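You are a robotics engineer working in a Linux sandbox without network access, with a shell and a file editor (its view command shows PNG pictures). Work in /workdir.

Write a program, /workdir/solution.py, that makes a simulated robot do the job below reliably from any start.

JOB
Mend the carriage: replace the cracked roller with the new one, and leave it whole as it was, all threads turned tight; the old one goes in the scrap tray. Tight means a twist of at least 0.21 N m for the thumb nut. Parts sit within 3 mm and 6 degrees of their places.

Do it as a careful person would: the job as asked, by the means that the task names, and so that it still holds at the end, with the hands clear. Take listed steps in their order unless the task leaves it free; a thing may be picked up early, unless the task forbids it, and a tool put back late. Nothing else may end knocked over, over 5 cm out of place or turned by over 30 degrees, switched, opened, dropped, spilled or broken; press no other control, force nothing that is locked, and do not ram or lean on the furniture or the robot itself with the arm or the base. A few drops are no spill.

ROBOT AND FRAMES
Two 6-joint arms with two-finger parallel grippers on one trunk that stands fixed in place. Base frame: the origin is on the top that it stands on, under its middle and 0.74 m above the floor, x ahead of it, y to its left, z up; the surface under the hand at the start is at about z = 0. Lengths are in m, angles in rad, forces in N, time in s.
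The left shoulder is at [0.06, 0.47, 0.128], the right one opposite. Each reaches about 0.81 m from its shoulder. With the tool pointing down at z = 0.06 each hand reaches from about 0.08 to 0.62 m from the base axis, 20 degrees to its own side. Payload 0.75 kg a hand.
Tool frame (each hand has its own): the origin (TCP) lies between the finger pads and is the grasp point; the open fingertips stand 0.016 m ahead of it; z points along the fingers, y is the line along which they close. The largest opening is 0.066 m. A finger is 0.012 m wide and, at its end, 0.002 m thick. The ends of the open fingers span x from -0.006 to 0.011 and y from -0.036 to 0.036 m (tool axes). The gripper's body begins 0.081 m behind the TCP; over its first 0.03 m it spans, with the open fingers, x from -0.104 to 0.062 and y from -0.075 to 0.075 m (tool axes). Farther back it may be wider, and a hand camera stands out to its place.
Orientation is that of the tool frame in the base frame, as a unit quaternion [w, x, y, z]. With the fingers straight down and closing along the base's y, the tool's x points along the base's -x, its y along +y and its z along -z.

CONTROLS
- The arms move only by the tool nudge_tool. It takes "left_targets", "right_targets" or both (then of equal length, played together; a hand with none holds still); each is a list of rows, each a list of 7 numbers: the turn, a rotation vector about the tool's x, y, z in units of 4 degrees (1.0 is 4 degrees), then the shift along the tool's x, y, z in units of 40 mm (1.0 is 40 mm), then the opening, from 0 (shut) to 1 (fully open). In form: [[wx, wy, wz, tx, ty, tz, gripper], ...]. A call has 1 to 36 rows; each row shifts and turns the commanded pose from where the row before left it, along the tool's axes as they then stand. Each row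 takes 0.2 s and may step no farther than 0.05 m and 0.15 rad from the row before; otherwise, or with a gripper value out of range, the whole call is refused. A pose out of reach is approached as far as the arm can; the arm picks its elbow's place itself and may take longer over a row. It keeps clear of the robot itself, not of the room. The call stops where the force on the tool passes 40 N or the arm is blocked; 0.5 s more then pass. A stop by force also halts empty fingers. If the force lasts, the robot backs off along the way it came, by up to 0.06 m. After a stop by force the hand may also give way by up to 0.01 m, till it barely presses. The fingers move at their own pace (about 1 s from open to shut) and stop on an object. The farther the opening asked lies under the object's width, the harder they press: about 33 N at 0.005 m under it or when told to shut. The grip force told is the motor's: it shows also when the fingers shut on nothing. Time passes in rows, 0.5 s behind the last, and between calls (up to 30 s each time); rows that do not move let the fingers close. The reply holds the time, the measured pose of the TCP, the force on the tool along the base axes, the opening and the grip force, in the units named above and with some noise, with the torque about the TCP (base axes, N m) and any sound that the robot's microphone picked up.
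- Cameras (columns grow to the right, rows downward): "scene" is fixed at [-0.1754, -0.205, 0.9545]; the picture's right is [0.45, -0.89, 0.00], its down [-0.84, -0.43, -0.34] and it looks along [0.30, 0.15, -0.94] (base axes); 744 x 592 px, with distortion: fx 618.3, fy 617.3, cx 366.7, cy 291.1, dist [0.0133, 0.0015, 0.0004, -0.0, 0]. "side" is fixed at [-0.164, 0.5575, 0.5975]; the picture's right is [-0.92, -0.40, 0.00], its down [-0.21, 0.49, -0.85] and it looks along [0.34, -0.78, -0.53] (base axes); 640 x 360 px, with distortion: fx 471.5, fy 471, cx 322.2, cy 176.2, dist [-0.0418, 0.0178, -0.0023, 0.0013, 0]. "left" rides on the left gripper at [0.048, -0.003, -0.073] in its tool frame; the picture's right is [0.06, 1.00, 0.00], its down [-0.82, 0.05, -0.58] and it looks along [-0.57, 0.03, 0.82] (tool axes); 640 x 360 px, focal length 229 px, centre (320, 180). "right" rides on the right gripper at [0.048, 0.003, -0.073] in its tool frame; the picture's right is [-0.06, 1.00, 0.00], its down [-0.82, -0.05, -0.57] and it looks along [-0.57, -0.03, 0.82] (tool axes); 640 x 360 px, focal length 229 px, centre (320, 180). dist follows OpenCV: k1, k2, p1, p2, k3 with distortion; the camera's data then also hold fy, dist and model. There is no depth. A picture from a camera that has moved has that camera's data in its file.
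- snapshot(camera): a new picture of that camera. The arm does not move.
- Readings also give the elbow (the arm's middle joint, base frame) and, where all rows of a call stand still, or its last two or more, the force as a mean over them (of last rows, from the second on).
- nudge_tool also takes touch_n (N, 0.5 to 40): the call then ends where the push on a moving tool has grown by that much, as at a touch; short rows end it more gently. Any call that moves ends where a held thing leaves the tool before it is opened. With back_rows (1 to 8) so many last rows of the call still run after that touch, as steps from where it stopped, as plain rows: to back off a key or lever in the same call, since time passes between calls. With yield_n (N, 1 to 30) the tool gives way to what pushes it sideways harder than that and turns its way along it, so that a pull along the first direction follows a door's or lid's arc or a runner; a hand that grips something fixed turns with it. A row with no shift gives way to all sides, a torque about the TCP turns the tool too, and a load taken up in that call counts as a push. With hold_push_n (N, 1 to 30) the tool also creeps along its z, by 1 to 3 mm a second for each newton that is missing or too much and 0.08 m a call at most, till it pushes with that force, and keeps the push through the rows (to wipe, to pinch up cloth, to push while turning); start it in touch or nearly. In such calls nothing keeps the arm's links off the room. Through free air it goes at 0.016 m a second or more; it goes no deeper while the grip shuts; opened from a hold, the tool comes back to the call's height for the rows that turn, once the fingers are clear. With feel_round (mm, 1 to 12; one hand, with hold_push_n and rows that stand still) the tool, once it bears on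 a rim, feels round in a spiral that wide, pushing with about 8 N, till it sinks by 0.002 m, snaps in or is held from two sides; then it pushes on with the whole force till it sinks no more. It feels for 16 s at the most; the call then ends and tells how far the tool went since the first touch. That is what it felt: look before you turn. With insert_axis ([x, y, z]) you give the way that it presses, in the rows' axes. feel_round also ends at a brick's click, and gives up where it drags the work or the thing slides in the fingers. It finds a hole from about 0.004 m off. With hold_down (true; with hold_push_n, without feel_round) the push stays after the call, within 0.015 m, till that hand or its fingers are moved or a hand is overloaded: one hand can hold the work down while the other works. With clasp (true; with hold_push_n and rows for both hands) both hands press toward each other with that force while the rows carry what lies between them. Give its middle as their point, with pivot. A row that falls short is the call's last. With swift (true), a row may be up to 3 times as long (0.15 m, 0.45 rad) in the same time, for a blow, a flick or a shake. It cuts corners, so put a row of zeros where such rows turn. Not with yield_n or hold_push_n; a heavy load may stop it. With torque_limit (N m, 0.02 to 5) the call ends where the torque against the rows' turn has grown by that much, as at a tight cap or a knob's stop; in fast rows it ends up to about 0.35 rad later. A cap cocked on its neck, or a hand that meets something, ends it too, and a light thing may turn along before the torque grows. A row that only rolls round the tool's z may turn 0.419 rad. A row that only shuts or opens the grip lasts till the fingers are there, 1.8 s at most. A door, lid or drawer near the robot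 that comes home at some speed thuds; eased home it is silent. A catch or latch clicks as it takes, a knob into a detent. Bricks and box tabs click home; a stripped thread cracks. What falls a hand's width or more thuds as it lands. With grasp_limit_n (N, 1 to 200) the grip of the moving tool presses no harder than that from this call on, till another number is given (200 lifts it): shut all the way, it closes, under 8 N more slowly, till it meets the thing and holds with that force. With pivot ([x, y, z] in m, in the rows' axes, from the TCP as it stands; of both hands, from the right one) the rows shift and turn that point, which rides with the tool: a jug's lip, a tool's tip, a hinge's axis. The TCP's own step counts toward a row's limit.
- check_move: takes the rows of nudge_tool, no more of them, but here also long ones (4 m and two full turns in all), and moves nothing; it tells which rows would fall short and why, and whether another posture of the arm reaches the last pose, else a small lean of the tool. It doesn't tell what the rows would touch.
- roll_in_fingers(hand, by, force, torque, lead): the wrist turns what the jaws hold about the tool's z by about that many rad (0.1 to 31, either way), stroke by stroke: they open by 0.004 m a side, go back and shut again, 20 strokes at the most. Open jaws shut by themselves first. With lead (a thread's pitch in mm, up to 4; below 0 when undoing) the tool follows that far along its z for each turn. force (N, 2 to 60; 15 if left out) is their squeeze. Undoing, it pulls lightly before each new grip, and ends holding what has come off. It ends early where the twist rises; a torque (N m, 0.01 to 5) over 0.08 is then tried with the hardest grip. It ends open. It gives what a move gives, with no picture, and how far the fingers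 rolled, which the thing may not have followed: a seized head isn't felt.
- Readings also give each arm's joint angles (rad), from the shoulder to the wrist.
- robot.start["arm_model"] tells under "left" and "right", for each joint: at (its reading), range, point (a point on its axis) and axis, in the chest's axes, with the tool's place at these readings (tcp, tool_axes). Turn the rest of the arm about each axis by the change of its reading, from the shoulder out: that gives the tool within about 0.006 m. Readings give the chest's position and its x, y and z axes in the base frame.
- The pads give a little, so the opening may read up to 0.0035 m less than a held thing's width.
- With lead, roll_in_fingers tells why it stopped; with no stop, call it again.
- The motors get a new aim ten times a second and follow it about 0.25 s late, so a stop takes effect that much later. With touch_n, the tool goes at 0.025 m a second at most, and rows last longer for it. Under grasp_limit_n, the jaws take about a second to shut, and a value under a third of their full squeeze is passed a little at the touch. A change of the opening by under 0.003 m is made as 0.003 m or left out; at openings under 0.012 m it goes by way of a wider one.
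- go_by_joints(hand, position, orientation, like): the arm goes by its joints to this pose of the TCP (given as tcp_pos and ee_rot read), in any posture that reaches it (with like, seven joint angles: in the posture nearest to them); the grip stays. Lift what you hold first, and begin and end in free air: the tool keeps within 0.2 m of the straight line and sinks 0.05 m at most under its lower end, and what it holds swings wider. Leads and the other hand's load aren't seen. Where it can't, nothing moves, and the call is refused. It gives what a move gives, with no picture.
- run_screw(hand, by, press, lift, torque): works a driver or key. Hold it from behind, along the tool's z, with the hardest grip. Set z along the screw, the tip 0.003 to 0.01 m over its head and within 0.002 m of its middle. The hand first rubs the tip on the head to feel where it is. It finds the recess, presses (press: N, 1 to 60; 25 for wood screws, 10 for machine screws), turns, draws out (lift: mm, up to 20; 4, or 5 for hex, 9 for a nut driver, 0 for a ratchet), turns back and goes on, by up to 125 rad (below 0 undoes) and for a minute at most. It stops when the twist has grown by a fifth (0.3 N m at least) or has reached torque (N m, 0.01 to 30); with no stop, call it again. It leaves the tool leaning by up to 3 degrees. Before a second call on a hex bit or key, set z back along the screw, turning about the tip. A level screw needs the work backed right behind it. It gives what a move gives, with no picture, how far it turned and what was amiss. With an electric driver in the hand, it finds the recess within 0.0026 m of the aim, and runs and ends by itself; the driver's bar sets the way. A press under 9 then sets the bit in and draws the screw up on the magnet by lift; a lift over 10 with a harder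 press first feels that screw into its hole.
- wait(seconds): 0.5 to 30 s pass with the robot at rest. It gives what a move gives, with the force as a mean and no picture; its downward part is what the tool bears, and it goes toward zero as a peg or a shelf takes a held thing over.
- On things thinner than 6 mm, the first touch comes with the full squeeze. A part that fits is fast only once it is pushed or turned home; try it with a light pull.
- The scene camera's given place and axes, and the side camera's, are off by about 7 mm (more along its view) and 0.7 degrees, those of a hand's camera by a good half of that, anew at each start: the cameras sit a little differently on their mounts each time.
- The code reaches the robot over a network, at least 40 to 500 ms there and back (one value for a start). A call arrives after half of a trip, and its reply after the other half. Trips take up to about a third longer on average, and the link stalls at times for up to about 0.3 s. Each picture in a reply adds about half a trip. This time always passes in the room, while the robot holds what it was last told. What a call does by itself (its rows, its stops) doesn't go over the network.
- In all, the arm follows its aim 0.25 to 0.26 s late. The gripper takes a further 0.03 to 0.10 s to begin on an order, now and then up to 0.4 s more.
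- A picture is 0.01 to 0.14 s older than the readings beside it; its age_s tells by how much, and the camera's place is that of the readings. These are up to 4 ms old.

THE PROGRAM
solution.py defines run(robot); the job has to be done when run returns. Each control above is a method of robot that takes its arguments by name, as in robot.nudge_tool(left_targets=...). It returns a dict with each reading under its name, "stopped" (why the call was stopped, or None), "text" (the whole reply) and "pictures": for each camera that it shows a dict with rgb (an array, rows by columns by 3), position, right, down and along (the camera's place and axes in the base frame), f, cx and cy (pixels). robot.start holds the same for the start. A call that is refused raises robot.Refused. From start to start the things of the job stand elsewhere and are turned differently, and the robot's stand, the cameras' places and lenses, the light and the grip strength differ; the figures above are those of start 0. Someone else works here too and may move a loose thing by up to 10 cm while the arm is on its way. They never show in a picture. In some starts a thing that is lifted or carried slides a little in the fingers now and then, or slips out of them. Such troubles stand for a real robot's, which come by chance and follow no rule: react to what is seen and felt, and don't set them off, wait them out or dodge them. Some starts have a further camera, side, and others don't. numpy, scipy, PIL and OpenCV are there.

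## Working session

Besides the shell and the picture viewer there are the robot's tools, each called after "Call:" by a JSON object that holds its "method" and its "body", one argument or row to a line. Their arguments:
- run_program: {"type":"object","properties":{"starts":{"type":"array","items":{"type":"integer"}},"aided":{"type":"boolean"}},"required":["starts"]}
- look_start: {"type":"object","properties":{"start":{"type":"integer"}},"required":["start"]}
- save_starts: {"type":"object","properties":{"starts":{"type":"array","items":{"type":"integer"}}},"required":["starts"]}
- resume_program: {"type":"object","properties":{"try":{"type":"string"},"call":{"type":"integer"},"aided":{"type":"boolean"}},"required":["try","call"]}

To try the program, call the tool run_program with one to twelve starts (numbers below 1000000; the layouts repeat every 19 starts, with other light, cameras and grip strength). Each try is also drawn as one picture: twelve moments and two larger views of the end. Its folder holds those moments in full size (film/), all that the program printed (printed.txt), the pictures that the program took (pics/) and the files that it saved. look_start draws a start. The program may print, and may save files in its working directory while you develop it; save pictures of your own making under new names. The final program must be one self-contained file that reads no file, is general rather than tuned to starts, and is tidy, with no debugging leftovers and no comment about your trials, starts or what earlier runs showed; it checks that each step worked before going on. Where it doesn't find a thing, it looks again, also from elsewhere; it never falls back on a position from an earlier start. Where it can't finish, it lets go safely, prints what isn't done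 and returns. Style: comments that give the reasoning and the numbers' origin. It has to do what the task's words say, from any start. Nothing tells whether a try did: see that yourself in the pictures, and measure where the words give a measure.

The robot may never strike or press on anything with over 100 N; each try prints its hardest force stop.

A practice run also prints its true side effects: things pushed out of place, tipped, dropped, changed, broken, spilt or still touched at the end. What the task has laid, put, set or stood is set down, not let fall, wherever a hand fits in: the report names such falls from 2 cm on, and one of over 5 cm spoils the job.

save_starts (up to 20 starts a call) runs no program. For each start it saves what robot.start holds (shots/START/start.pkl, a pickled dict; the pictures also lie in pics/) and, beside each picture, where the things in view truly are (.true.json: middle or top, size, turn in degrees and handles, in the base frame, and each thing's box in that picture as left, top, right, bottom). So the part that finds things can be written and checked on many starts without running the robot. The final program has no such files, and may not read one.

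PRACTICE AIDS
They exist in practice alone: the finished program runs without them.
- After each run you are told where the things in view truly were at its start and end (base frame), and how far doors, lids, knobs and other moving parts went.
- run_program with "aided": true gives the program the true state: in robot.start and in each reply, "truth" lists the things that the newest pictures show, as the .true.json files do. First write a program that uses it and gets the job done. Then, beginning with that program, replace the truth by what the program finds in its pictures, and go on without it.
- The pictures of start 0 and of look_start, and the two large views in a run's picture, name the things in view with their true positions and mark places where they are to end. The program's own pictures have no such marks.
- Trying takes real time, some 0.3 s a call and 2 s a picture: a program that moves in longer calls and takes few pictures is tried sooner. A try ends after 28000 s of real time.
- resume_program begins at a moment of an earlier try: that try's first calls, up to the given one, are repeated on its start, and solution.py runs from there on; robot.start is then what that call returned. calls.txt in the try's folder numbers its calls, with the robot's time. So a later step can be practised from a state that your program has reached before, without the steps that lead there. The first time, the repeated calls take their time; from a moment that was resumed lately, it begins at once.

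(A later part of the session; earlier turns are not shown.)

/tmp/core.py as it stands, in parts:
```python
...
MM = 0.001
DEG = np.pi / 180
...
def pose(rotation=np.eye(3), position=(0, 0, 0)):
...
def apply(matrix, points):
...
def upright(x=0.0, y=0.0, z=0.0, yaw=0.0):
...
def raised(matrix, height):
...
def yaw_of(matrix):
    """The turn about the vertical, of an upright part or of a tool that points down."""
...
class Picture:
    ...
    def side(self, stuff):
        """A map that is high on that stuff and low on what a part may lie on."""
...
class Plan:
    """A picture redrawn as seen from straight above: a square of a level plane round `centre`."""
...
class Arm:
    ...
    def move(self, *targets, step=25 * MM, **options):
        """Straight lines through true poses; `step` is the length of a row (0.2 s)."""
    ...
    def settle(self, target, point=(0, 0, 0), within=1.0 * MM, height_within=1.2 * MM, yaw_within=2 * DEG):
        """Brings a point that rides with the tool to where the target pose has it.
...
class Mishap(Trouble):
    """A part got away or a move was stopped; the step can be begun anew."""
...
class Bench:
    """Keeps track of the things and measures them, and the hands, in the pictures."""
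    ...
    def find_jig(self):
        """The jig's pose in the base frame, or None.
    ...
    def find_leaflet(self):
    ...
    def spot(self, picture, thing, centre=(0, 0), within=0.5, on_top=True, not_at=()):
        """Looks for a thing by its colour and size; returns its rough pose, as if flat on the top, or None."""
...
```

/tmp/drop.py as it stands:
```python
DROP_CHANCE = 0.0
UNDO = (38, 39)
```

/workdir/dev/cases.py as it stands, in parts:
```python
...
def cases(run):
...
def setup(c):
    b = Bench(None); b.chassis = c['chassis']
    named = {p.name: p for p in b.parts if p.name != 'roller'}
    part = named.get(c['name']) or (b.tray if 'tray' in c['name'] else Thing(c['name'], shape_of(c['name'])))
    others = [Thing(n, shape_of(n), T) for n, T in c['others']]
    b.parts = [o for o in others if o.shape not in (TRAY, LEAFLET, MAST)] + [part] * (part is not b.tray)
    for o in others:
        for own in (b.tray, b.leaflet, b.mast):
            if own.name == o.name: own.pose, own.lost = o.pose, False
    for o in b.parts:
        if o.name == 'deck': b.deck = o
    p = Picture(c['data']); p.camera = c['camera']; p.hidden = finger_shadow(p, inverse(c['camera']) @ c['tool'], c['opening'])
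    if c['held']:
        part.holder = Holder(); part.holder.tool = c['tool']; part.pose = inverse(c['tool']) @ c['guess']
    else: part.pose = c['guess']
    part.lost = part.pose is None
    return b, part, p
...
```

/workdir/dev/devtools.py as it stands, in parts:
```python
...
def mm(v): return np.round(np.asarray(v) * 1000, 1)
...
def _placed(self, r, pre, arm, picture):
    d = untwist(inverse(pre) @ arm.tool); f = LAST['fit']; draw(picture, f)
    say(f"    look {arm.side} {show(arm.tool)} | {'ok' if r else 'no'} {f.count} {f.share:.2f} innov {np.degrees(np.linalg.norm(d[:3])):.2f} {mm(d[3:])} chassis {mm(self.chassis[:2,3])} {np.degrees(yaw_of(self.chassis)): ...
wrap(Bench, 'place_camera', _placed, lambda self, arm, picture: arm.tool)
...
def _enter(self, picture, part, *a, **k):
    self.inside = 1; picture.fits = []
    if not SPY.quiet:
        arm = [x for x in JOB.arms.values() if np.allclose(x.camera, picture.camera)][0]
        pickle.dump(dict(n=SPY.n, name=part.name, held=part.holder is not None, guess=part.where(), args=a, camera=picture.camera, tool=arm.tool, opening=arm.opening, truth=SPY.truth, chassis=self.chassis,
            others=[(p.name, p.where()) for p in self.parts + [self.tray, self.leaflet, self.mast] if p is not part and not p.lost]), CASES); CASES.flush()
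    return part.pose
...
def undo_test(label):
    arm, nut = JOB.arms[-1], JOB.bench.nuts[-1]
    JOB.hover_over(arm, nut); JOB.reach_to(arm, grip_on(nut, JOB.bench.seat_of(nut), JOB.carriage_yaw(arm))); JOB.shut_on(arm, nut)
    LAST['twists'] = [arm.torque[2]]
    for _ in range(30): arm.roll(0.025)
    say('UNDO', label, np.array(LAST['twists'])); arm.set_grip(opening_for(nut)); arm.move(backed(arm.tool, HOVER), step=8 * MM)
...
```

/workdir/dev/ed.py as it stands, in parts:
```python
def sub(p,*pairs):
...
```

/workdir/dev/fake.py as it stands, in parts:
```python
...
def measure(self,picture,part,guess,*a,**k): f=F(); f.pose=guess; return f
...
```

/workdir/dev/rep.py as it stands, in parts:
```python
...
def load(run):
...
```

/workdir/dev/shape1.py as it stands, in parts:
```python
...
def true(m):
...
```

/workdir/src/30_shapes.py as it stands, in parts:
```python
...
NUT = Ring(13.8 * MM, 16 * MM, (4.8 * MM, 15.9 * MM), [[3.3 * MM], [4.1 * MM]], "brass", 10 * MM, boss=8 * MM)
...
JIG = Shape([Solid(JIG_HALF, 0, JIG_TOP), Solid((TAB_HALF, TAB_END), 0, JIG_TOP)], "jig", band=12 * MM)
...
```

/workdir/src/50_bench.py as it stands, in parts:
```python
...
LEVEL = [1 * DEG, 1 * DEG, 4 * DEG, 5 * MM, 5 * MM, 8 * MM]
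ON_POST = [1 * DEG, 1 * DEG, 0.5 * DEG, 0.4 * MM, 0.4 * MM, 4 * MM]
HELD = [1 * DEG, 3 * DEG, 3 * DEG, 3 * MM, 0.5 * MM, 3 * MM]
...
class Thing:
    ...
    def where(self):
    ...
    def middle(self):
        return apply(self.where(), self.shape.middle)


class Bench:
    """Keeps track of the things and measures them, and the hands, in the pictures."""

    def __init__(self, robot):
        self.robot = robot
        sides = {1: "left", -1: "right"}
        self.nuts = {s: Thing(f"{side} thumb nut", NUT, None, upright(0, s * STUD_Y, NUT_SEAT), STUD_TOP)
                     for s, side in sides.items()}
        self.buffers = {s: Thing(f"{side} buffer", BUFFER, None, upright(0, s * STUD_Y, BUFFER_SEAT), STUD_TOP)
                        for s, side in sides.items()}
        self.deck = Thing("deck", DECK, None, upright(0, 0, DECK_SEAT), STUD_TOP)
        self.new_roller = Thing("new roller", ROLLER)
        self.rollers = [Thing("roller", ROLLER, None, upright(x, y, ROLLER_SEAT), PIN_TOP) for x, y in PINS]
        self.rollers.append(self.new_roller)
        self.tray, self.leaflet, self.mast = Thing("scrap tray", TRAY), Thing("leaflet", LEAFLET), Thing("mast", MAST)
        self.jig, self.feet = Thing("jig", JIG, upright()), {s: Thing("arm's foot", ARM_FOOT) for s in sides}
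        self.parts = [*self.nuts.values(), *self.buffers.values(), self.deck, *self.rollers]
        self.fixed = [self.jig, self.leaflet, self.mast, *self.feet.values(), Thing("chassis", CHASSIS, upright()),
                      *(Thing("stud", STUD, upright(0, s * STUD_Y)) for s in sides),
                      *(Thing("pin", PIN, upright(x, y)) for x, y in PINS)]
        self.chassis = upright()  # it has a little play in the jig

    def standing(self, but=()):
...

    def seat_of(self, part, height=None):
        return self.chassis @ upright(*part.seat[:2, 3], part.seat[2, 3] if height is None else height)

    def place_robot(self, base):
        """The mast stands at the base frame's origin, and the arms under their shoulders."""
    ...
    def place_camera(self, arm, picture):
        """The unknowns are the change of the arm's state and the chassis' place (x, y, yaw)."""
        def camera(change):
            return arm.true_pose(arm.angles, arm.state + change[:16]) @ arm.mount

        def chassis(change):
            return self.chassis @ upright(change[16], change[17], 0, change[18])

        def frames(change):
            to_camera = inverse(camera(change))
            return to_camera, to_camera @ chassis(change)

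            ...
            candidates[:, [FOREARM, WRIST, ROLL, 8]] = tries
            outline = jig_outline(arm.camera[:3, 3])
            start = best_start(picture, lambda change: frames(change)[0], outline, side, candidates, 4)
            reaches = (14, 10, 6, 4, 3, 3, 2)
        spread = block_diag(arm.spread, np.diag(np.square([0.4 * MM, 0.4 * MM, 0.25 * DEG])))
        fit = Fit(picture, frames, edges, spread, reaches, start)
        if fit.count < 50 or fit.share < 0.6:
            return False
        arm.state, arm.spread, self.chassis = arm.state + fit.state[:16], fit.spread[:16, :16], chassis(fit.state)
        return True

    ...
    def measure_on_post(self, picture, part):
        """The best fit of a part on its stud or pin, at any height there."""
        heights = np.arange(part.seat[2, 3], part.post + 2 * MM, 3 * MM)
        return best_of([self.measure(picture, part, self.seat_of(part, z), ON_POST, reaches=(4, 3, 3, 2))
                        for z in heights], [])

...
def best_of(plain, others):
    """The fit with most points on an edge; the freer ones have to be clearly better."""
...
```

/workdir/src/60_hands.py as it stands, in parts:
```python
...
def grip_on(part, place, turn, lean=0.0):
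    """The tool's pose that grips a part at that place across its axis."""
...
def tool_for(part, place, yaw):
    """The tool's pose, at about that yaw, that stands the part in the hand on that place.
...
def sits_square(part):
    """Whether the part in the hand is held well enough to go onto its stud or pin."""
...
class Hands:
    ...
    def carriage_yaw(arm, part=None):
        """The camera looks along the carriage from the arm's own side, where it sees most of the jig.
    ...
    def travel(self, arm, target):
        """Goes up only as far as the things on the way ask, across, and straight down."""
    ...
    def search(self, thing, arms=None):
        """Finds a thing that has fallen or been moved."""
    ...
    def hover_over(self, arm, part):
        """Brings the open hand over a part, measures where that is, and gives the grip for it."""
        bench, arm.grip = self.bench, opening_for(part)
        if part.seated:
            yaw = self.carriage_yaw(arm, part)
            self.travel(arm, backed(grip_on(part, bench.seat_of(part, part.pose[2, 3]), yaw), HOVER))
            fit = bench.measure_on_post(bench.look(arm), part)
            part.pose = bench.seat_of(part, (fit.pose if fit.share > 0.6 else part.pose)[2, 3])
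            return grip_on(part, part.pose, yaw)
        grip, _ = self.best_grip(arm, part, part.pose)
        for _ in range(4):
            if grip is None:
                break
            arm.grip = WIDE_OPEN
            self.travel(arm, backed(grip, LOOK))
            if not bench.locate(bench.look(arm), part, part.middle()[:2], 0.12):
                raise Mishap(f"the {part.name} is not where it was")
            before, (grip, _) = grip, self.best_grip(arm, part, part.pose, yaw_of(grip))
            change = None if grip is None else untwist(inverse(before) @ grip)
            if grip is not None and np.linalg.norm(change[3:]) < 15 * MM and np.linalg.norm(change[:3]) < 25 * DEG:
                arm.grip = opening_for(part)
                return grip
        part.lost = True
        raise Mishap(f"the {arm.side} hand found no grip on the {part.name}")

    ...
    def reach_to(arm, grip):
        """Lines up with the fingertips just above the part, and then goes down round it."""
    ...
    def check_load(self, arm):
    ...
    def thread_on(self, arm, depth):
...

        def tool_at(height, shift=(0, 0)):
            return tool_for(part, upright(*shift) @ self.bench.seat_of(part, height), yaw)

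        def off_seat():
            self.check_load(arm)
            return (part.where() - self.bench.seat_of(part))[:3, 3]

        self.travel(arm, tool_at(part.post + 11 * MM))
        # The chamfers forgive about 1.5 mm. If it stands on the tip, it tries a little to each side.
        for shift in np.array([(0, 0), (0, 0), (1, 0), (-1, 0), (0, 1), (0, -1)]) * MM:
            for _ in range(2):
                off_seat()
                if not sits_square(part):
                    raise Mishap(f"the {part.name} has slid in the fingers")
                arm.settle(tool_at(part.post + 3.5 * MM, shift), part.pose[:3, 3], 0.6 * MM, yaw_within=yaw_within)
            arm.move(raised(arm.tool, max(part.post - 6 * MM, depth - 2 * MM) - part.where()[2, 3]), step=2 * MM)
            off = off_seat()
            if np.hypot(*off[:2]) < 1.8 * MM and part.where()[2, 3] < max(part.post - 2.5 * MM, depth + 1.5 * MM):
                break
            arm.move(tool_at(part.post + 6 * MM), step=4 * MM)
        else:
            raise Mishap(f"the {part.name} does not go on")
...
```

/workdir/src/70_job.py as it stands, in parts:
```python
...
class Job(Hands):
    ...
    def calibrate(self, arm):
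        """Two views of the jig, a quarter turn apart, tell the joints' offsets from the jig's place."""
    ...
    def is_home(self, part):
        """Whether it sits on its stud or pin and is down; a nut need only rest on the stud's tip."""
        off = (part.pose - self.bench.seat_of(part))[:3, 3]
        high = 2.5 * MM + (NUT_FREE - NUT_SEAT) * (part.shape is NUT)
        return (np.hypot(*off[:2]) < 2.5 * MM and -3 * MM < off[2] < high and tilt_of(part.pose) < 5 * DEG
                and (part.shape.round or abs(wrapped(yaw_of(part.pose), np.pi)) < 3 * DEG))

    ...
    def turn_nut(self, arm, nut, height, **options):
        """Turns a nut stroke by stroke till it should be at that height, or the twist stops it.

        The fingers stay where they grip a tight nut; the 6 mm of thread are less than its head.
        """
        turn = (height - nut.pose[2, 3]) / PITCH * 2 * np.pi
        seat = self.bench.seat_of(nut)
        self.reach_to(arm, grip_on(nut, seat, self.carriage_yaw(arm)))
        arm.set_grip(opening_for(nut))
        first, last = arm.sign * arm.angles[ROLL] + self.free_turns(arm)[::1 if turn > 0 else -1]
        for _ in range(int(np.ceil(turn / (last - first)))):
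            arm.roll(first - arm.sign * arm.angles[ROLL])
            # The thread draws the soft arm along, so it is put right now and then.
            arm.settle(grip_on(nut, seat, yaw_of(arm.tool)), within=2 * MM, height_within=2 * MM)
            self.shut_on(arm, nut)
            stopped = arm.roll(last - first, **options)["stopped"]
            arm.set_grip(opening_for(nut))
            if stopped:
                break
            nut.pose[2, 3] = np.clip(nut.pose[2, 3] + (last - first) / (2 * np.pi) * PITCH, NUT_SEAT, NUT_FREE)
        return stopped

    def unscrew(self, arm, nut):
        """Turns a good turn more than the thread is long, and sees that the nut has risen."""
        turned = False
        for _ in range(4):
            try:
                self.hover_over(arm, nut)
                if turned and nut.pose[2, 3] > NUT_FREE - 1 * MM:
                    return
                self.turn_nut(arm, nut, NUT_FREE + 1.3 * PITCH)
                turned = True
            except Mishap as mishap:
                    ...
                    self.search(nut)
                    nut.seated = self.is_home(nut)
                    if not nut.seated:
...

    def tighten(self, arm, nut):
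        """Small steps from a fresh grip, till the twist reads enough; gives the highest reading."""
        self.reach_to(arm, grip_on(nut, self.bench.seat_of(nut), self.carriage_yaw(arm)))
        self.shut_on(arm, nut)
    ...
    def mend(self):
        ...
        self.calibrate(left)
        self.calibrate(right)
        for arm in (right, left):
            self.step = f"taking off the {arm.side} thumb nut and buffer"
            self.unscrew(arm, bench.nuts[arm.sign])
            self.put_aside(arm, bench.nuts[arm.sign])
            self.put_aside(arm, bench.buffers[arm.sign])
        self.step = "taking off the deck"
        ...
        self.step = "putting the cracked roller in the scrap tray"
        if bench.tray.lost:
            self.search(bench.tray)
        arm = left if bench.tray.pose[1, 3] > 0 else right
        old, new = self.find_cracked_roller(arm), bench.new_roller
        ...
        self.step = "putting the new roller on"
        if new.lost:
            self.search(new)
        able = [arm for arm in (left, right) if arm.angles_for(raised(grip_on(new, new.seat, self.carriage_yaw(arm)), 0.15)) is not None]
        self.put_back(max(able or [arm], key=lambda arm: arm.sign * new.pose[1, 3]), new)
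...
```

View /workdir/view/a.png

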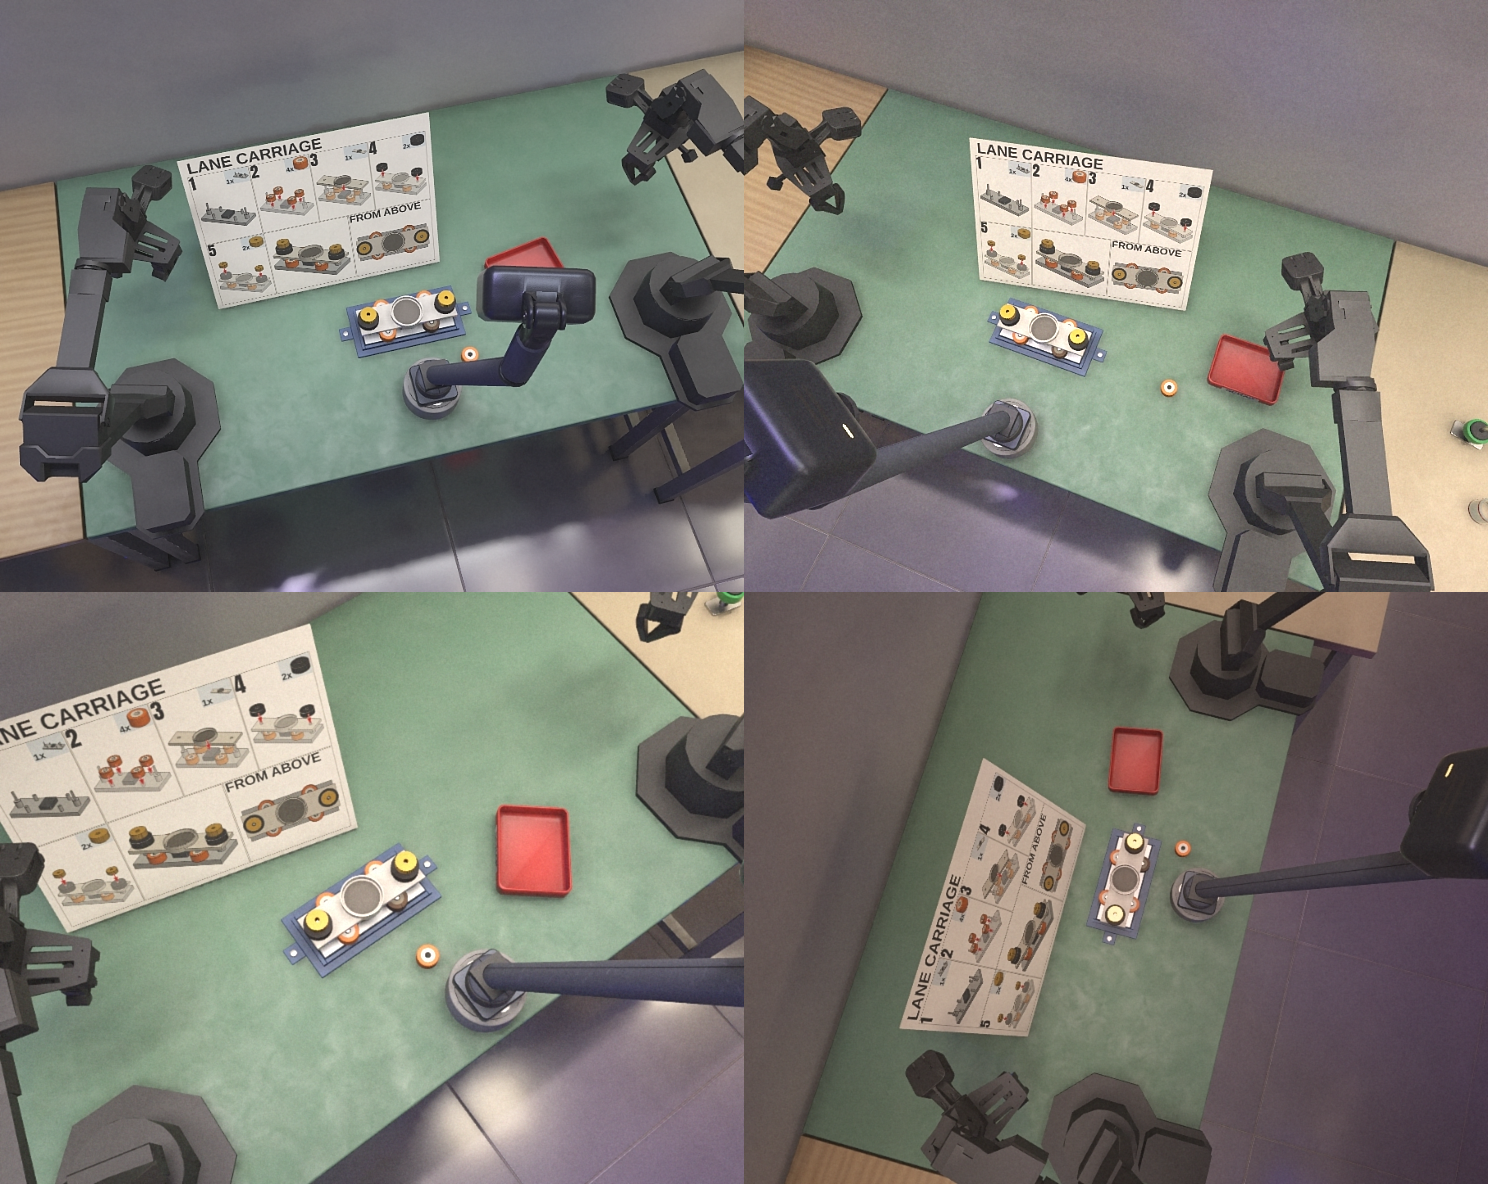

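```bash
cd /workdir; cp -r src /tmp/src_015; python3 - <<'EOF'
import sys; sys.path.insert(0,'dev')
from ed import sub
sub('src/50_bench.py',
('ON_POST = [1 * DEG, 1 * DEG, 0.5 * DEG, 0.4 * MM, 0.4 * MM, 4 * MM]','ON_POST = [1 * DEG, 1 * DEG, 0.5 * DEG, 0.7 * MM, 0.7 * MM, 4 * MM]'),
('''        return apply(self.where(), self.shape.middle)
''','''        return apply(self.where(), self.shape.middle)

    def on_post(self, height):
        return upright(*self.seat[:2, 3], height)
'''),
('''        self.chassis = upright()  # it has a little play in the jig
''',''),
('''    def seat_of(self, part, height=None):
        return self.chassis @ upright(*part.seat[:2, 3], part.seat[2, 3] if height is None else height)

''',''),
('''"""The unknowns are the change of the arm's state and the chassis' place (x, y, yaw)."""''',
 '''"""The unknowns are the change of the arm's state, and the chassis' play in the jig (x, y, yaw)."""'''),
('''        def chassis(change):
            return self.chassis @ upright(change[16], change[17], 0, change[18])

''',''),
('to_camera @ chassis(change)','to_camera @ upright(change[16], change[17], 0, change[18])'),
('arm.state, arm.spread, self.chassis = arm.state + fit.state[:16], fit.spread[:16, :16], chassis(fit.state)',
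 'arm.state, arm.spread = arm.state + fit.state[:16], fit.spread[:16, :16]'),
('''        return best_of([self.measure(picture, part, self.seat_of(part, z), ON_POST, reaches=(4, 3, 3, 2))
                        for z in heights], [])''',
 '''        return best_of([self.measure(picture, part, part.on_post(z), ON_POST, reaches=(4, 3, 3, 2)) for z in heights], [])'''))
sub('src/60_hands.py',
('grip_on(part, bench.seat_of(part, part.pose[2, 3]), yaw)','grip_on(part, part.on_post(part.pose[2, 3]), yaw)'),
('bench.seat_of(part, (fit.pose if','part.on_post((fit.pose if'),
('''        def tool_at(height, shift=(0, 0)):
            return tool_for(part, upright(*shift) @ self.bench.seat_of(part, height), yaw)

        def off_seat():
            self.check_load(arm)
            return (part.where() - self.bench.seat_of(part))[:3, 3]

        self.travel(arm, tool_at(part.post + 11 * MM))
        # The chamfers forgive about 1.5 mm. If it stands on the tip, it tries a little to each side.
        for shift in np.array([(0, 0), (0, 0), (1, 0), (-1, 0), (0, 1), (0, -1)]) * MM:
            for _ in range(2):
                off_seat()
                if not sits_square(part):
                    raise Mishap(f"the {part.name} has slid in the fingers")
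                arm.settle(tool_at(part.post + 3.5 * MM, shift), part.pose[:3, 3], 0.6 * MM, yaw_within=yaw_within)
            arm.move(raised(arm.tool, max(part.post - 6 * MM, depth - 2 * MM) - part.where()[2, 3]), step=2 * MM)
            off = off_seat()
            if np.hypot(*off[:2]) < 1.8 * MM and part.where()[2, 3] < max(part.post - 2.5 * MM, depth + 1.5 * MM):
                break
            arm.move(tool_at(part.post + 6 * MM), step=4 * MM)
''','''        # A nut sinks by only 1 mm onto its stud's tip, so its being centred has to tell.
        within, below = (1.6 * MM, depth + 1.5 * MM) if part.shape is NUT else (3 * MM, part.post - 2.5 * MM)
        # Pressed on a chamfer, the soft arm slides away from its shoulder; so it aims 1 mm short.
        inward = (self.bench.feet[arm.sign].pose - part.seat)[:2, 3]
        shift = 1 * MM * inward / np.linalg.norm(inward)

        def tool_at(height):
            return tool_for(part, upright(*shift) @ part.on_post(height), yaw)

        self.travel(arm, tool_at(part.post + 11 * MM))
        for _ in range(6):
            for _ in range(2):
                self.check_load(arm)
                if not sits_square(part):
                    raise Mishap(f"the {part.name} has slid in the fingers")
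                arm.settle(tool_at(part.post + 3.5 * MM), part.pose[:3, 3], 0.6 * MM, yaw_within=yaw_within)
            arm.move(raised(arm.tool, max(part.post - 6 * MM, depth - 2 * MM) - part.where()[2, 3]), step=2 * MM)
            self.check_load(arm)
            miss = (part.where() - part.seat)[:2, 3]
            if np.linalg.norm(miss) < within and part.where()[2, 3] < below:
                break
            # It stands on the tip. Part of a miss is chance, so the aim is changed by less.
            shift -= 0.4 * np.clip(miss, -1.5 * MM, 1.5 * MM)
            arm.move(tool_at(part.post + 6 * MM), step=4 * MM)
'''))
sub('src/70_job.py',
('(part.pose - self.bench.seat_of(part))','(part.pose - part.seat)'),
('''        seat = self.bench.seat_of(nut)
        self.reach_to(arm, grip_on(nut, seat, self.carriage_yaw(arm)))''','''        self.reach_to(arm, grip_on(nut, nut.seat, self.carriage_yaw(arm)))'''),
('grip_on(nut, seat, yaw_of(arm.tool))','grip_on(nut, nut.seat, yaw_of(arm.tool))'),
('grip_on(nut, self.bench.seat_of(nut), self.carriage_yaw(arm))','grip_on(nut, nut.seat, self.carriage_yaw(arm))'),
('''        self.calibrate(right)
''','''        self.calibrate(right)
        self.step = "finding the scrap tray and the new roller"
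        for thing in (bench.tray, bench.new_roller):
            if thing.lost:  # the mast's head can hide it from the scene camera
                self.search(thing)
'''),
('''        if bench.tray.lost:
            self.search(bench.tray)
        arm = left''','''        arm = left'''),
('''        if new.lost:
            self.search(new)
''',''))
sub('dev/devtools.py',
("chassis {mm(self.chassis[:2,3])} {np.degrees(yaw_of(self.chassis)):.2f}","chassis {mm(f.state[16:18])} {np.degrees(f.state[18]):.2f}"),
(" chassis=self.chassis,",""),
("JOB.bench.seat_of(nut)","nut.seat"))
sub('dev/cases.py',("; b.chassis = c['chassis']",""))
EOF
dev/build.sh dev/devtools.py /tmp/drop.py && python3 dev/fake.py 0 12 5
```

```text
0 0 DONE call 407  []
12 0 DONE call 492  []
5 0 DONE call 435  []
```

Call:
{"method": "save_starts", "body": {
  "starts": [100,101,102,103,104,105,106,107,108,109,110,111,112,113,114,115,116,117,118,119]
}}

```text
shots/100: start.pkl, pics/000_scene.true.json, pics/000_right.true.json, pics/000_left.true.json, pics/000_side.true.json
shots/101: start.pkl, pics/000_scene.true.json, pics/000_right.true.json, pics/000_left.true.json, pics/000_side.true.json
shots/102: start.pkl, pics/000_scene.true.json, pics/000_right.true.json, pics/000_left.true.json, pics/000_side.true.json
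shots/103: start.pkl, pics/000_scene.true.json, pics/000_right.true.json, pics/000_left.true.json, pics/000_side.true.json
shots/104: start.pkl, pics/000_scene.true.json, pics/000_right.true.json, pics/000_left.true.json, pics/000_side.true.json
shots/105: start.pkl, pics/000_scene.true.json, pics/000_right.true.json, pics/000_left.true.json, pics/000_side.true.json
shots/106: start.pkl, pics/000_scene.true.json, pics/000_right.true.json, pics/000_left.true.json, pics/000_side.true.json
shots/107: start.pkl, pics/000_scene.true.json, pics/000_right.true.json, pics/000_left.true.json, pics/000_side.true.json
shots/108: start.pkl, pics/000_scene.true.json, pics/000_right.true.json, pics/000_left.true.json, pics/000_side.true.json
shots/109: start.pkl, pics/000_scene.true.json, pics/000_right.true.json, pics/000_left.true.json, pics/000_side.true.json
shots/110: start.pkl, pics/000_scene.true.json, pics/000_right.true.json, pics/000_left.true.json, pics/000_side.true.json
shots/111: start.pkl, pics/000_scene.true.json, pics/000_right.true.json, pics/000_left.true.json, pics/000_side.true.json
shots/112: start.pkl, pics/000_scene.true.json, pics/000_right.true.json, pics/000_left.true.json, pics/000_side.true.json
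shots/113: start.pkl, pics/000_scene.true.json, pics/000_right.true.json, pics/000_left.true.json, pics/000_side.true.json
shots/114: start.pkl, pics/000_scene.true.json, pics/000_right.true.json, pics/000_left.true.json, pics/000_side.true.json
shots/115: start.pkl, pics/000_scene.true.json, pics/000_right.true.json, pics/000_left.true.json, pics/000_side.true.json
shots/116: start.pkl, pics/000_scene.true.json, pics/000_right.true.json, pics/000_left.true.json, pics/000_side.true.json
shots/117: start.pkl, pics/000_scene.true.json, pics/000_right.true.json, pics/000_left.true.json, pics/000_side.true.json
shots/118: start.pkl, pics/000_scene.true.json, pics/000_right.true.json, pics/000_left.true.json, pics/000_side.true.json
shots/119: start.pkl, pics/000_scene.true.json, pics/000_right.true.json, pics/000_left.true.json, pics/000_side.true.json
```

Call:
{"method": "save_starts", "body": {
  "starts": [120,121,122,123,124,125,126,127,128,129,130,131,132,133,134,135,136,137,138,139]
}}

```text
shots/120: start.pkl, pics/000_scene.true.json, pics/000_right.true.json, pics/000_left.true.json, pics/000_side.true.json
shots/121: start.pkl, pics/000_scene.true.json, pics/000_right.true.json, pics/000_left.true.json, pics/000_side.true.json
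shots/122: start.pkl, pics/000_scene.true.json, pics/000_right.true.json, pics/000_left.true.json, pics/000_side.true.json
shots/123: start.pkl, pics/000_scene.true.json, pics/000_right.true.json, pics/000_left.true.json, pics/000_side.true.json
shots/124: start.pkl, pics/000_scene.true.json, pics/000_right.true.json, pics/000_left.true.json, pics/000_side.true.json
shots/125: start.pkl, pics/000_scene.true.json, pics/000_right.true.json, pics/000_left.true.json, pics/000_side.true.json
shots/126: start.pkl, pics/000_scene.true.json, pics/000_right.true.json, pics/000_left.true.json, pics/000_side.true.json
shots/127: start.pkl, pics/000_scene.true.json, pics/000_right.true.json, pics/000_left.true.json, pics/000_side.true.json
shots/128: start.pkl, pics/000_scene.true.json, pics/000_right.true.json, pics/000_left.true.json, pics/000_side.true.json
shots/129: start.pkl, pics/000_scene.true.json, pics/000_right.true.json, pics/000_left.true.json, pics/000_side.true.json
shots/130: start.pkl, pics/000_scene.true.json, pics/000_right.true.json, pics/000_left.true.json, pics/000_side.true.json
shots/131: start.pkl, pics/000_scene.true.json, pics/000_right.true.json, pics/000_left.true.json, pics/000_side.true.json
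shots/132: start.pkl, pics/000_scene.true.json, pics/000_right.true.json, pics/000_left.true.json, pics/000_side.true.json
shots/133: start.pkl, pics/000_scene.true.json, pics/000_right.true.json, pics/000_left.true.json, pics/000_side.true.json
shots/134: start.pkl, pics/000_scene.true.json, pics/000_right.true.json, pics/000_left.true.json, pics/000_side.true.json
shots/135: start.pkl, pics/000_scene.true.json, pics/000_right.true.json, pics/000_left.true.json, pics/000_side.true.json
shots/136: start.pkl, pics/000_scene.true.json, pics/000_right.true.json, pics/000_left.true.json, pics/000_side.true.json
shots/137: start.pkl, pics/000_scene.true.json, pics/000_right.true.json, pics/000_left.true.json, pics/000_side.true.json
shots/138: start.pkl, pics/000_scene.true.json, pics/000_right.true.json, pics/000_left.true.json, pics/000_side.true.json
shots/139: start.pkl, pics/000_scene.true.json, pics/000_right.true.json, pics/000_left.true.json, pics/000_side.true.json
```

```bash
cd /workdir; python3 - <<'EOF'
import cv2,numpy as np,glob
a=[]
for n in range(100,120):
    im=cv2.imread(f'shots/{n}/pics/000_scene.png'); im=cv2.resize(im,(400,318),interpolation=cv2.INTER_AREA); cv2.putText(im,str(n),(5,20),0,.7,(0,255,255),2); a.append(im)
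cv2.imwrite('view/a.png',np.vstack([np.hstack(a[i:i+5]) for i in range(0,20,5)]))
EOF
```

```text
(no output)
```

View /workdir/view/a.png

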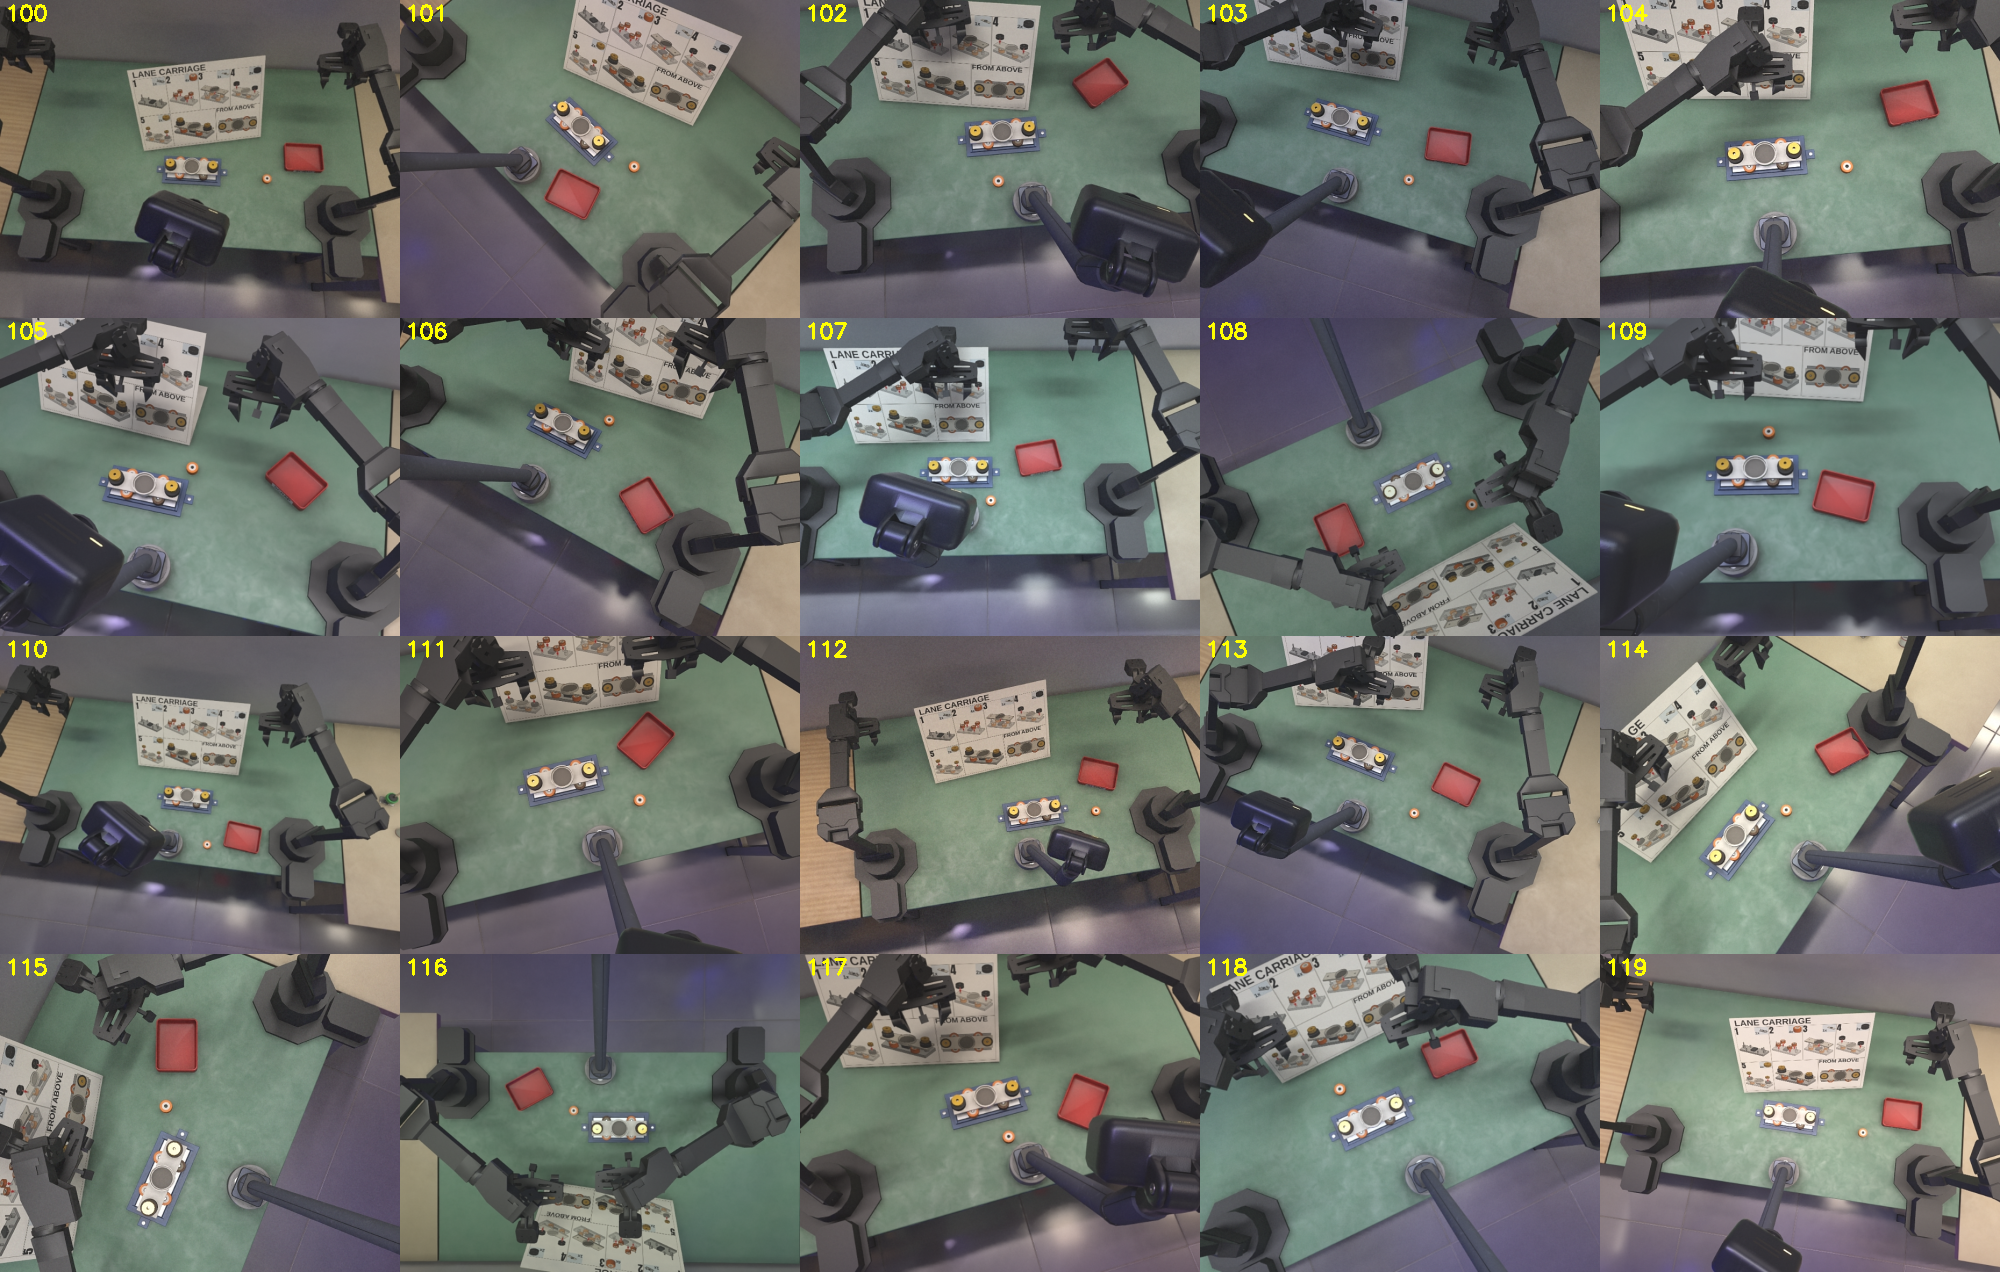

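```bash
cd /workdir; cat > dev/survey.py <<'EOF'
import sys,pickle,json,glob
sys.path.insert(0,'/workdir')
src=''.join(open(f).read() for f in sorted(glob.glob('/workdir/src/[0-8]*.py'))); exec(src)
np.set_printoptions(suppress=True,precision=1,linewidth=200)
scores=[]
_f=Plan.find
def find(self,*a,**k): r=_f(self,*a,**k); scores.append(r[1]); return r
Plan.find=find
class R:
    def snapshot(self,camera): return self.start
for n in sys.argv[1:]:
    r=R(); r.start=pickle.load(open(f'/workdir/shots/{n}/start.pkl','rb')); b=Bench(r); scores.clear()
    T={}
    for f in glob.glob(f'/workdir/shots/{n}/pics/*.true.json'):
        for t in json.load(open(f)): T[t['name']]=t
    jig=b.find_jig()
    if jig is None: print(n,'NO JIG',scores); continue
    c=np.array(T['cup deck']['centre'][:2]); b.find_leaflet()
    out=f"{n} jig {scores[0]:.2f} {scores[1]:.2f} err {(jig[:2,3]-c)*1000} yaw {np.degrees(yaw_of(jig)):.1f} leaf {scores[2]:.2f} {b.leaflet.pose[:2,3]*1000} {np.degrees(yaw_of(b.leaflet.pose)):.0f}"
    for th,key in ((b.tray,'tray'),(b.new_roller,'roller')):
        p=b.spot(b.scene,th); 
        e=None if p is None else min((np.linalg.norm(np.array(t['centre'][:2])-c-p[:2,3]) for k,t in T.items() if key in k and t['centre'][2]<0.015),default=9)
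        out+=f" {key} {scores[-1]:.2f} {'NONE' if e is None else round(e*1000)}"
    print(out,flush=True)
EOF
(python3 dev/survey.py $(seq 100 119) > /tmp/s1.txt 2>&1 &  python3 dev/survey.py $(seq 120 139) > /tmp/s2.txt 2>&1; wait); cat /tmp/s1.txt /tmp/s2.txt
```

```text
Traceback (most recent call last):
  File "/workdir/dev/survey.py", line 15, in <module>
    for t in json.load(open(f)): T[t['name']]=t
                                   ~^^^^^^^^
TypeError: string indices must be integers, not 'str'
Traceback (most recent call last):
  File "/workdir/dev/survey.py", line 15, in <module>
    for t in json.load(open(f)): T[t['name']]=t
                                   ~^^^^^^^^
TypeError: string indices must be integers, not 'str'
```

```bash
cd /workdir; head -c 500 shots/100/pics/000_scene.true.json; echo; sed -i "s/for t in json.load(open(f)): T/for t in json.load(open(f))['things']: T/" dev/survey.py; (python3 dev/survey.py $(seq 100 119) > /tmp/s1.txt 2>&1 &  python3 dev/survey.py $(seq 120 139) > /tmp/s2.txt 2>&1; wait); cat /tmp/s1.txt /tmp/s2.txt
```

```text
{"time_s": 0.0, "things": [{"name": "roller", "centre": [0.166, 0.05, 0.026], "size": [0.03, 0.03, 0.017], "yaw": -90.0, "tilt": 0, "foot_top_z": [0.018, 0.035], "box": [326, 323, 342, 334]}, {"name": "roller", "centre": [0.214, 0.05, 0.026], "size": [0.03, 0.03, 0.017], "yaw": -90.0, "tilt": 0, "foot_top_z": [0.018, 0.035], "box": [328, 291, 344, 298]}, {"name": "roller", "centre": [0.173, -0.246, 0.008], "size": [0.03, 0.03, 0.017], "yaw": -166.0, "tilt": 0, "foot_top_z": [0.0, 0.017], "box": 
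100 jig 0.95 1.08 err [ 3.  -9.5] yaw -0.0 leaf 0.79 [108. -44.] 12 tray 1.18 6 roller 1.22 9000
101 jig 1.02 1.11 err [-10.  -11.5] yaw 0.5 leaf 0.83 [164. -16.] 18 tray 1.07 9000 roller 1.35 9000
102 jig 1.05 1.20 err [-5.  7.] yaw -0.0 leaf 0.85 [104. 128.] -9 tray 1.19 4 roller 1.33 9000
103 jig 1.00 1.12 err [-7.5  9.5] yaw -0.0 leaf 0.78 [148.  88.] 6 tray 1.17 5 roller 1.32 9000
104 jig 1.14 1.26 err [0.5 6.5] yaw -0.5 leaf 0.47 [168.  80.] -6 tray 1.21 4 roller 1.32 9000
105 jig 1.05 1.15 err [0.5 7. ] yaw 0.5 leaf 0.84 [160. 128.] -3 tray 1.22 7 roller 1.43 9000
106 jig 0.94 1.05 err [-7.5  6.5] yaw -0.5 leaf 0.76 [ 192. -140.] 12 tray 0.97 6 roller 1.42 9000
107 jig 0.65 0.74 err [-8.  18.5] yaw -0.5 leaf 0.88 [ 96. 120.] -0 tray 1.15 5 roller 1.08 9000
108 jig 1.00 1.09 err [  4.5 -10. ] yaw -0.0 leaf 0.69 [228.   0.] 3 tray 0.88 5 roller 1.18 9000
109 jig 0.98 1.08 err [ 8.5 -5. ] yaw -0.5 leaf 0.62 [220. -68.] -3 tray 1.19 3 roller 1.44 9000
110 jig 0.88 0.99 err [ -6.5 -10. ] yaw 0.5 leaf 0.90 [128.  16.] -0 tray 1.09 1 roller 0.84 9000
111 jig 1.07 1.24 err [5.5 0.5] yaw -0.0 leaf 0.74 [176. -92.] -3 tray 1.20 2 roller 1.28 9000
112 jig 0.96 1.11 err [-32. -17.] yaw -0.5 leaf 0.77 [180. 108.] 6 tray 1.17 4 roller 1.12 9000
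113 jig 1.10 1.19 err [11. -9.] yaw 0.5 leaf 0.82 [152.  68.] 21 tray 1.19 3 roller 1.19 9000
114 jig 1.09 1.23 err [-1.  12.5] yaw -0.5 leaf 0.88 [132. -28.] -3 tray 0.92 4 roller 0.80 9000
115 jig 1.08 1.10 err [ 8.5 -1. ] yaw 0.5 leaf 0.50 [164.  72.] 15 tray 1.11 6 roller 1.34 9000
116 jig 1.01 1.14 err [ -3.5 -10. ] yaw -0.0 leaf 0.23 [ 160. -308.] -12 tray 1.18 4 roller 1.24 9000
117 jig 1.03 1.15 err [-1.  6.] yaw 0.5 leaf 0.74 [152. 136.] -12 tray 0.98 4 roller 1.19 9000
118 jig 1.08 1.22 err [-5. -1.] yaw 0.5 leaf 0.54 [204. -28.] 3 tray 1.03 3 roller 1.32 9000
119 jig 0.98 1.11 err [ 7.  -1.5] yaw -0.5 leaf 0.80 [104. -32.] 12 tray 1.17 4 roller 0.09 NONE
120 jig 0.90 1.00 err [8.5 2. ] yaw -0.5 leaf 0.69 [168. -20.] 18 tray 1.12 9000 roller 0.16 NONE
121 jig 1.07 1.15 err [4.5 7. ] yaw 0.5 leaf 0.55 [100. 108.] -9 tray 1.13 2 roller 1.17 9000
122 jig 1.02 1.15 err [ -5. -14.] yaw -0.0 leaf 0.74 [148. 100.] 6 tray 1.19 1 roller 0.29 NONE
123 jig 0.77 0.85 err [ 4.5 -3. ] yaw -0.5 leaf 0.72 [164.  88.] -6 tray 1.20 7 roller 1.13 9000
124 jig 1.06 1.19 err [ 4.5 -1. ] yaw -0.0 leaf 0.74 [160. 104.] -3 tray 1.20 7 roller 1.39 9000
125 jig 1.05 1.23 err [ 9.5 -4.5] yaw -0.0 leaf 0.78 [ 192. -136.] 9 tray 0.99 2 roller 1.36 9000
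126 jig 1.02 1.08 err [ 14.5 -23. ] yaw 0.5 leaf 0.36 [220. 444.] -45 tray 1.18 1 roller 1.23 9000
127 jig 1.02 1.17 err [-1. -6.] yaw -0.0 leaf 0.79 [232.  -4.] 3 tray 1.20 3 roller 1.37 9000
128 jig 1.03 1.15 err [ 3.  -3.5] yaw -0.5 leaf 0.40 [212. -88.] -3 tray 1.15 2 roller 1.39 9000
129 jig 0.89 0.95 err [-7.5 -9. ] yaw 0.5 leaf 0.89 [128.  16.] -0 tray 1.10 4 roller 1.03 9000
130 jig 1.05 1.20 err [ 8.5 -1. ] yaw 0.5 leaf 0.70 [176. -88.] -6 tray 1.19 1 roller 0.82 9000
131 jig 1.02 1.17 err [-15. -13.] yaw -0.5 leaf 0.80 [180. 112.] 6 tray 1.19 3 roller 0.65 9000
132 jig 0.96 1.06 err [3. 3.] yaw -0.0 leaf 0.82 [148.  76.] 21 tray 1.17 4 roller 1.14 9000
133 jig 1.06 1.15 err [0.5 4.5] yaw 0.5 leaf 0.78 [128. -32.] -3 tray 0.91 4 roller 1.02 9000
134 jig 1.04 1.19 err [ 0.5 -5. ] yaw -0.0 leaf 0.86 [180.  32.] 15 tray 1.21 4 roller 1.45 9000
135 jig 0.99 1.12 err [ -9.  -10.5] yaw -0.5 leaf 0.79 [212. -24.] -9 tray 1.10 1 roller 1.23 9000
136 jig 1.07 1.19 err [-5.   0.5] yaw -0.5 leaf 0.46 [148. 128.] -12 tray 1.21 6 roller 1.12 9000
137 jig 0.81 0.92 err [14.  3.] yaw 0.5 leaf 0.60 [200. -32.] 3 tray 0.46 4 roller 1.00 9000
138 jig 1.08 1.25 err [6. 0.] yaw 0.5 leaf 0.82 [108. -44.] 12 tray 1.19 8 roller 1.32 9000
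139 jig 0.99 1.09 err [-5.   4.5] yaw -0.5 leaf 0.79 [168. -24.] 18 tray 1.10 9000 roller 0.89 9000
```

```bash
cd /workdir; python3 - <<'EOF'
import cv2,numpy as np,glob
a=[]
for n in (116,126,119,120,122,137):
    im=cv2.imread(f'shots/{n}/pics/000_scene.png'); im=cv2.resize(im,(660,525),interpolation=cv2.INTER_AREA); cv2.putText(im,str(n),(5,20),0,.7,(0,255,255),2); a.append(im)
cv2.imwrite('view/a.png',np.vstack([np.hstack(a[i:i+3]) for i in range(0,6,3)]))
import json
for n in list(range(19))+list(range(100,140)):
    d=json.load(open(f'shots/{n}/pics/000_scene.json'))
    if n in (116,126,108,115): print(n,np.round(d['position'],2),np.round(d['along'],2))
P=np.array([json.load(open(f'shots/{n}/pics/000_scene.json'))['position'] for n in list(range(19))+list(range(100,140))])
print(np.round(np.sort(P[:,0]),2)); print(np.round(np.sort(P[:,2]),2))
print([t for t in json.load(open('shots/116/pics/000_scene.true.json'))['things'] if 'leaf' in t['name'] or 'sheet' in t['name'] or 'card' in t['name']])
EOF
```

```text
108 [ 0.26 -0.03  0.97] [-0.11  0.05 -0.99]
115 [0.13 0.03 1.  ] [ 0.06 -0.14 -0.99]
116 [0.13 0.   1.04] [ 0.   -0.02 -1.  ]
126 [ 0.3  -0.1   1.02] [-0.23  0.12 -0.97]
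[-0.34 -0.26 -0.26 -0.25 -0.24 -0.24 -0.23 -0.23 -0.21 -0.2  -0.2  -0.19
 -0.19 -0.18 -0.17 -0.17 -0.17 -0.17 -0.17 -0.16 -0.15 -0.15 -0.14 -0.14
 -0.14 -0.13 -0.12 -0.11 -0.09 -0.08 -0.08 -0.06 -0.05 -0.05 -0.04 -0.04
 -0.03 -0.03 -0.03 -0.02 -0.02 -0.02 -0.02 -0.01  0.01  0.02  0.03  0.03
  0.04  0.05  0.07  0.13  0.13  0.16  0.19  0.19  0.24  0.26  0.3 ]
[0.91 0.91 0.92 0.93 0.94 0.95 0.95 0.95 0.96 0.96 0.96 0.96 0.96 0.96
 0.97 0.97 0.97 0.98 0.98 0.98 0.99 0.99 0.99 0.99 0.99 1.   1.   1.
 1.02 1.02 1.03 1.03 1.03 1.03 1.04 1.04 1.04 1.04 1.05 1.07 1.07 1.07
 1.08 1.09 1.11 1.12 1.12 1.13 1.14 1.15 1.16 1.25 1.3  1.31 1.31 1.32
 1.4  1.41 1.44]
[{'name': 'leaflet', 'centre': [0.496, 0.018, 0.133], 'size': [0.42, 0.193, 0.265], 'yaw': -98.0, 'tilt': 0, 'foot_top_z': [0.0, 0.265], 'box': [223, 428, 531, 594]}]
```

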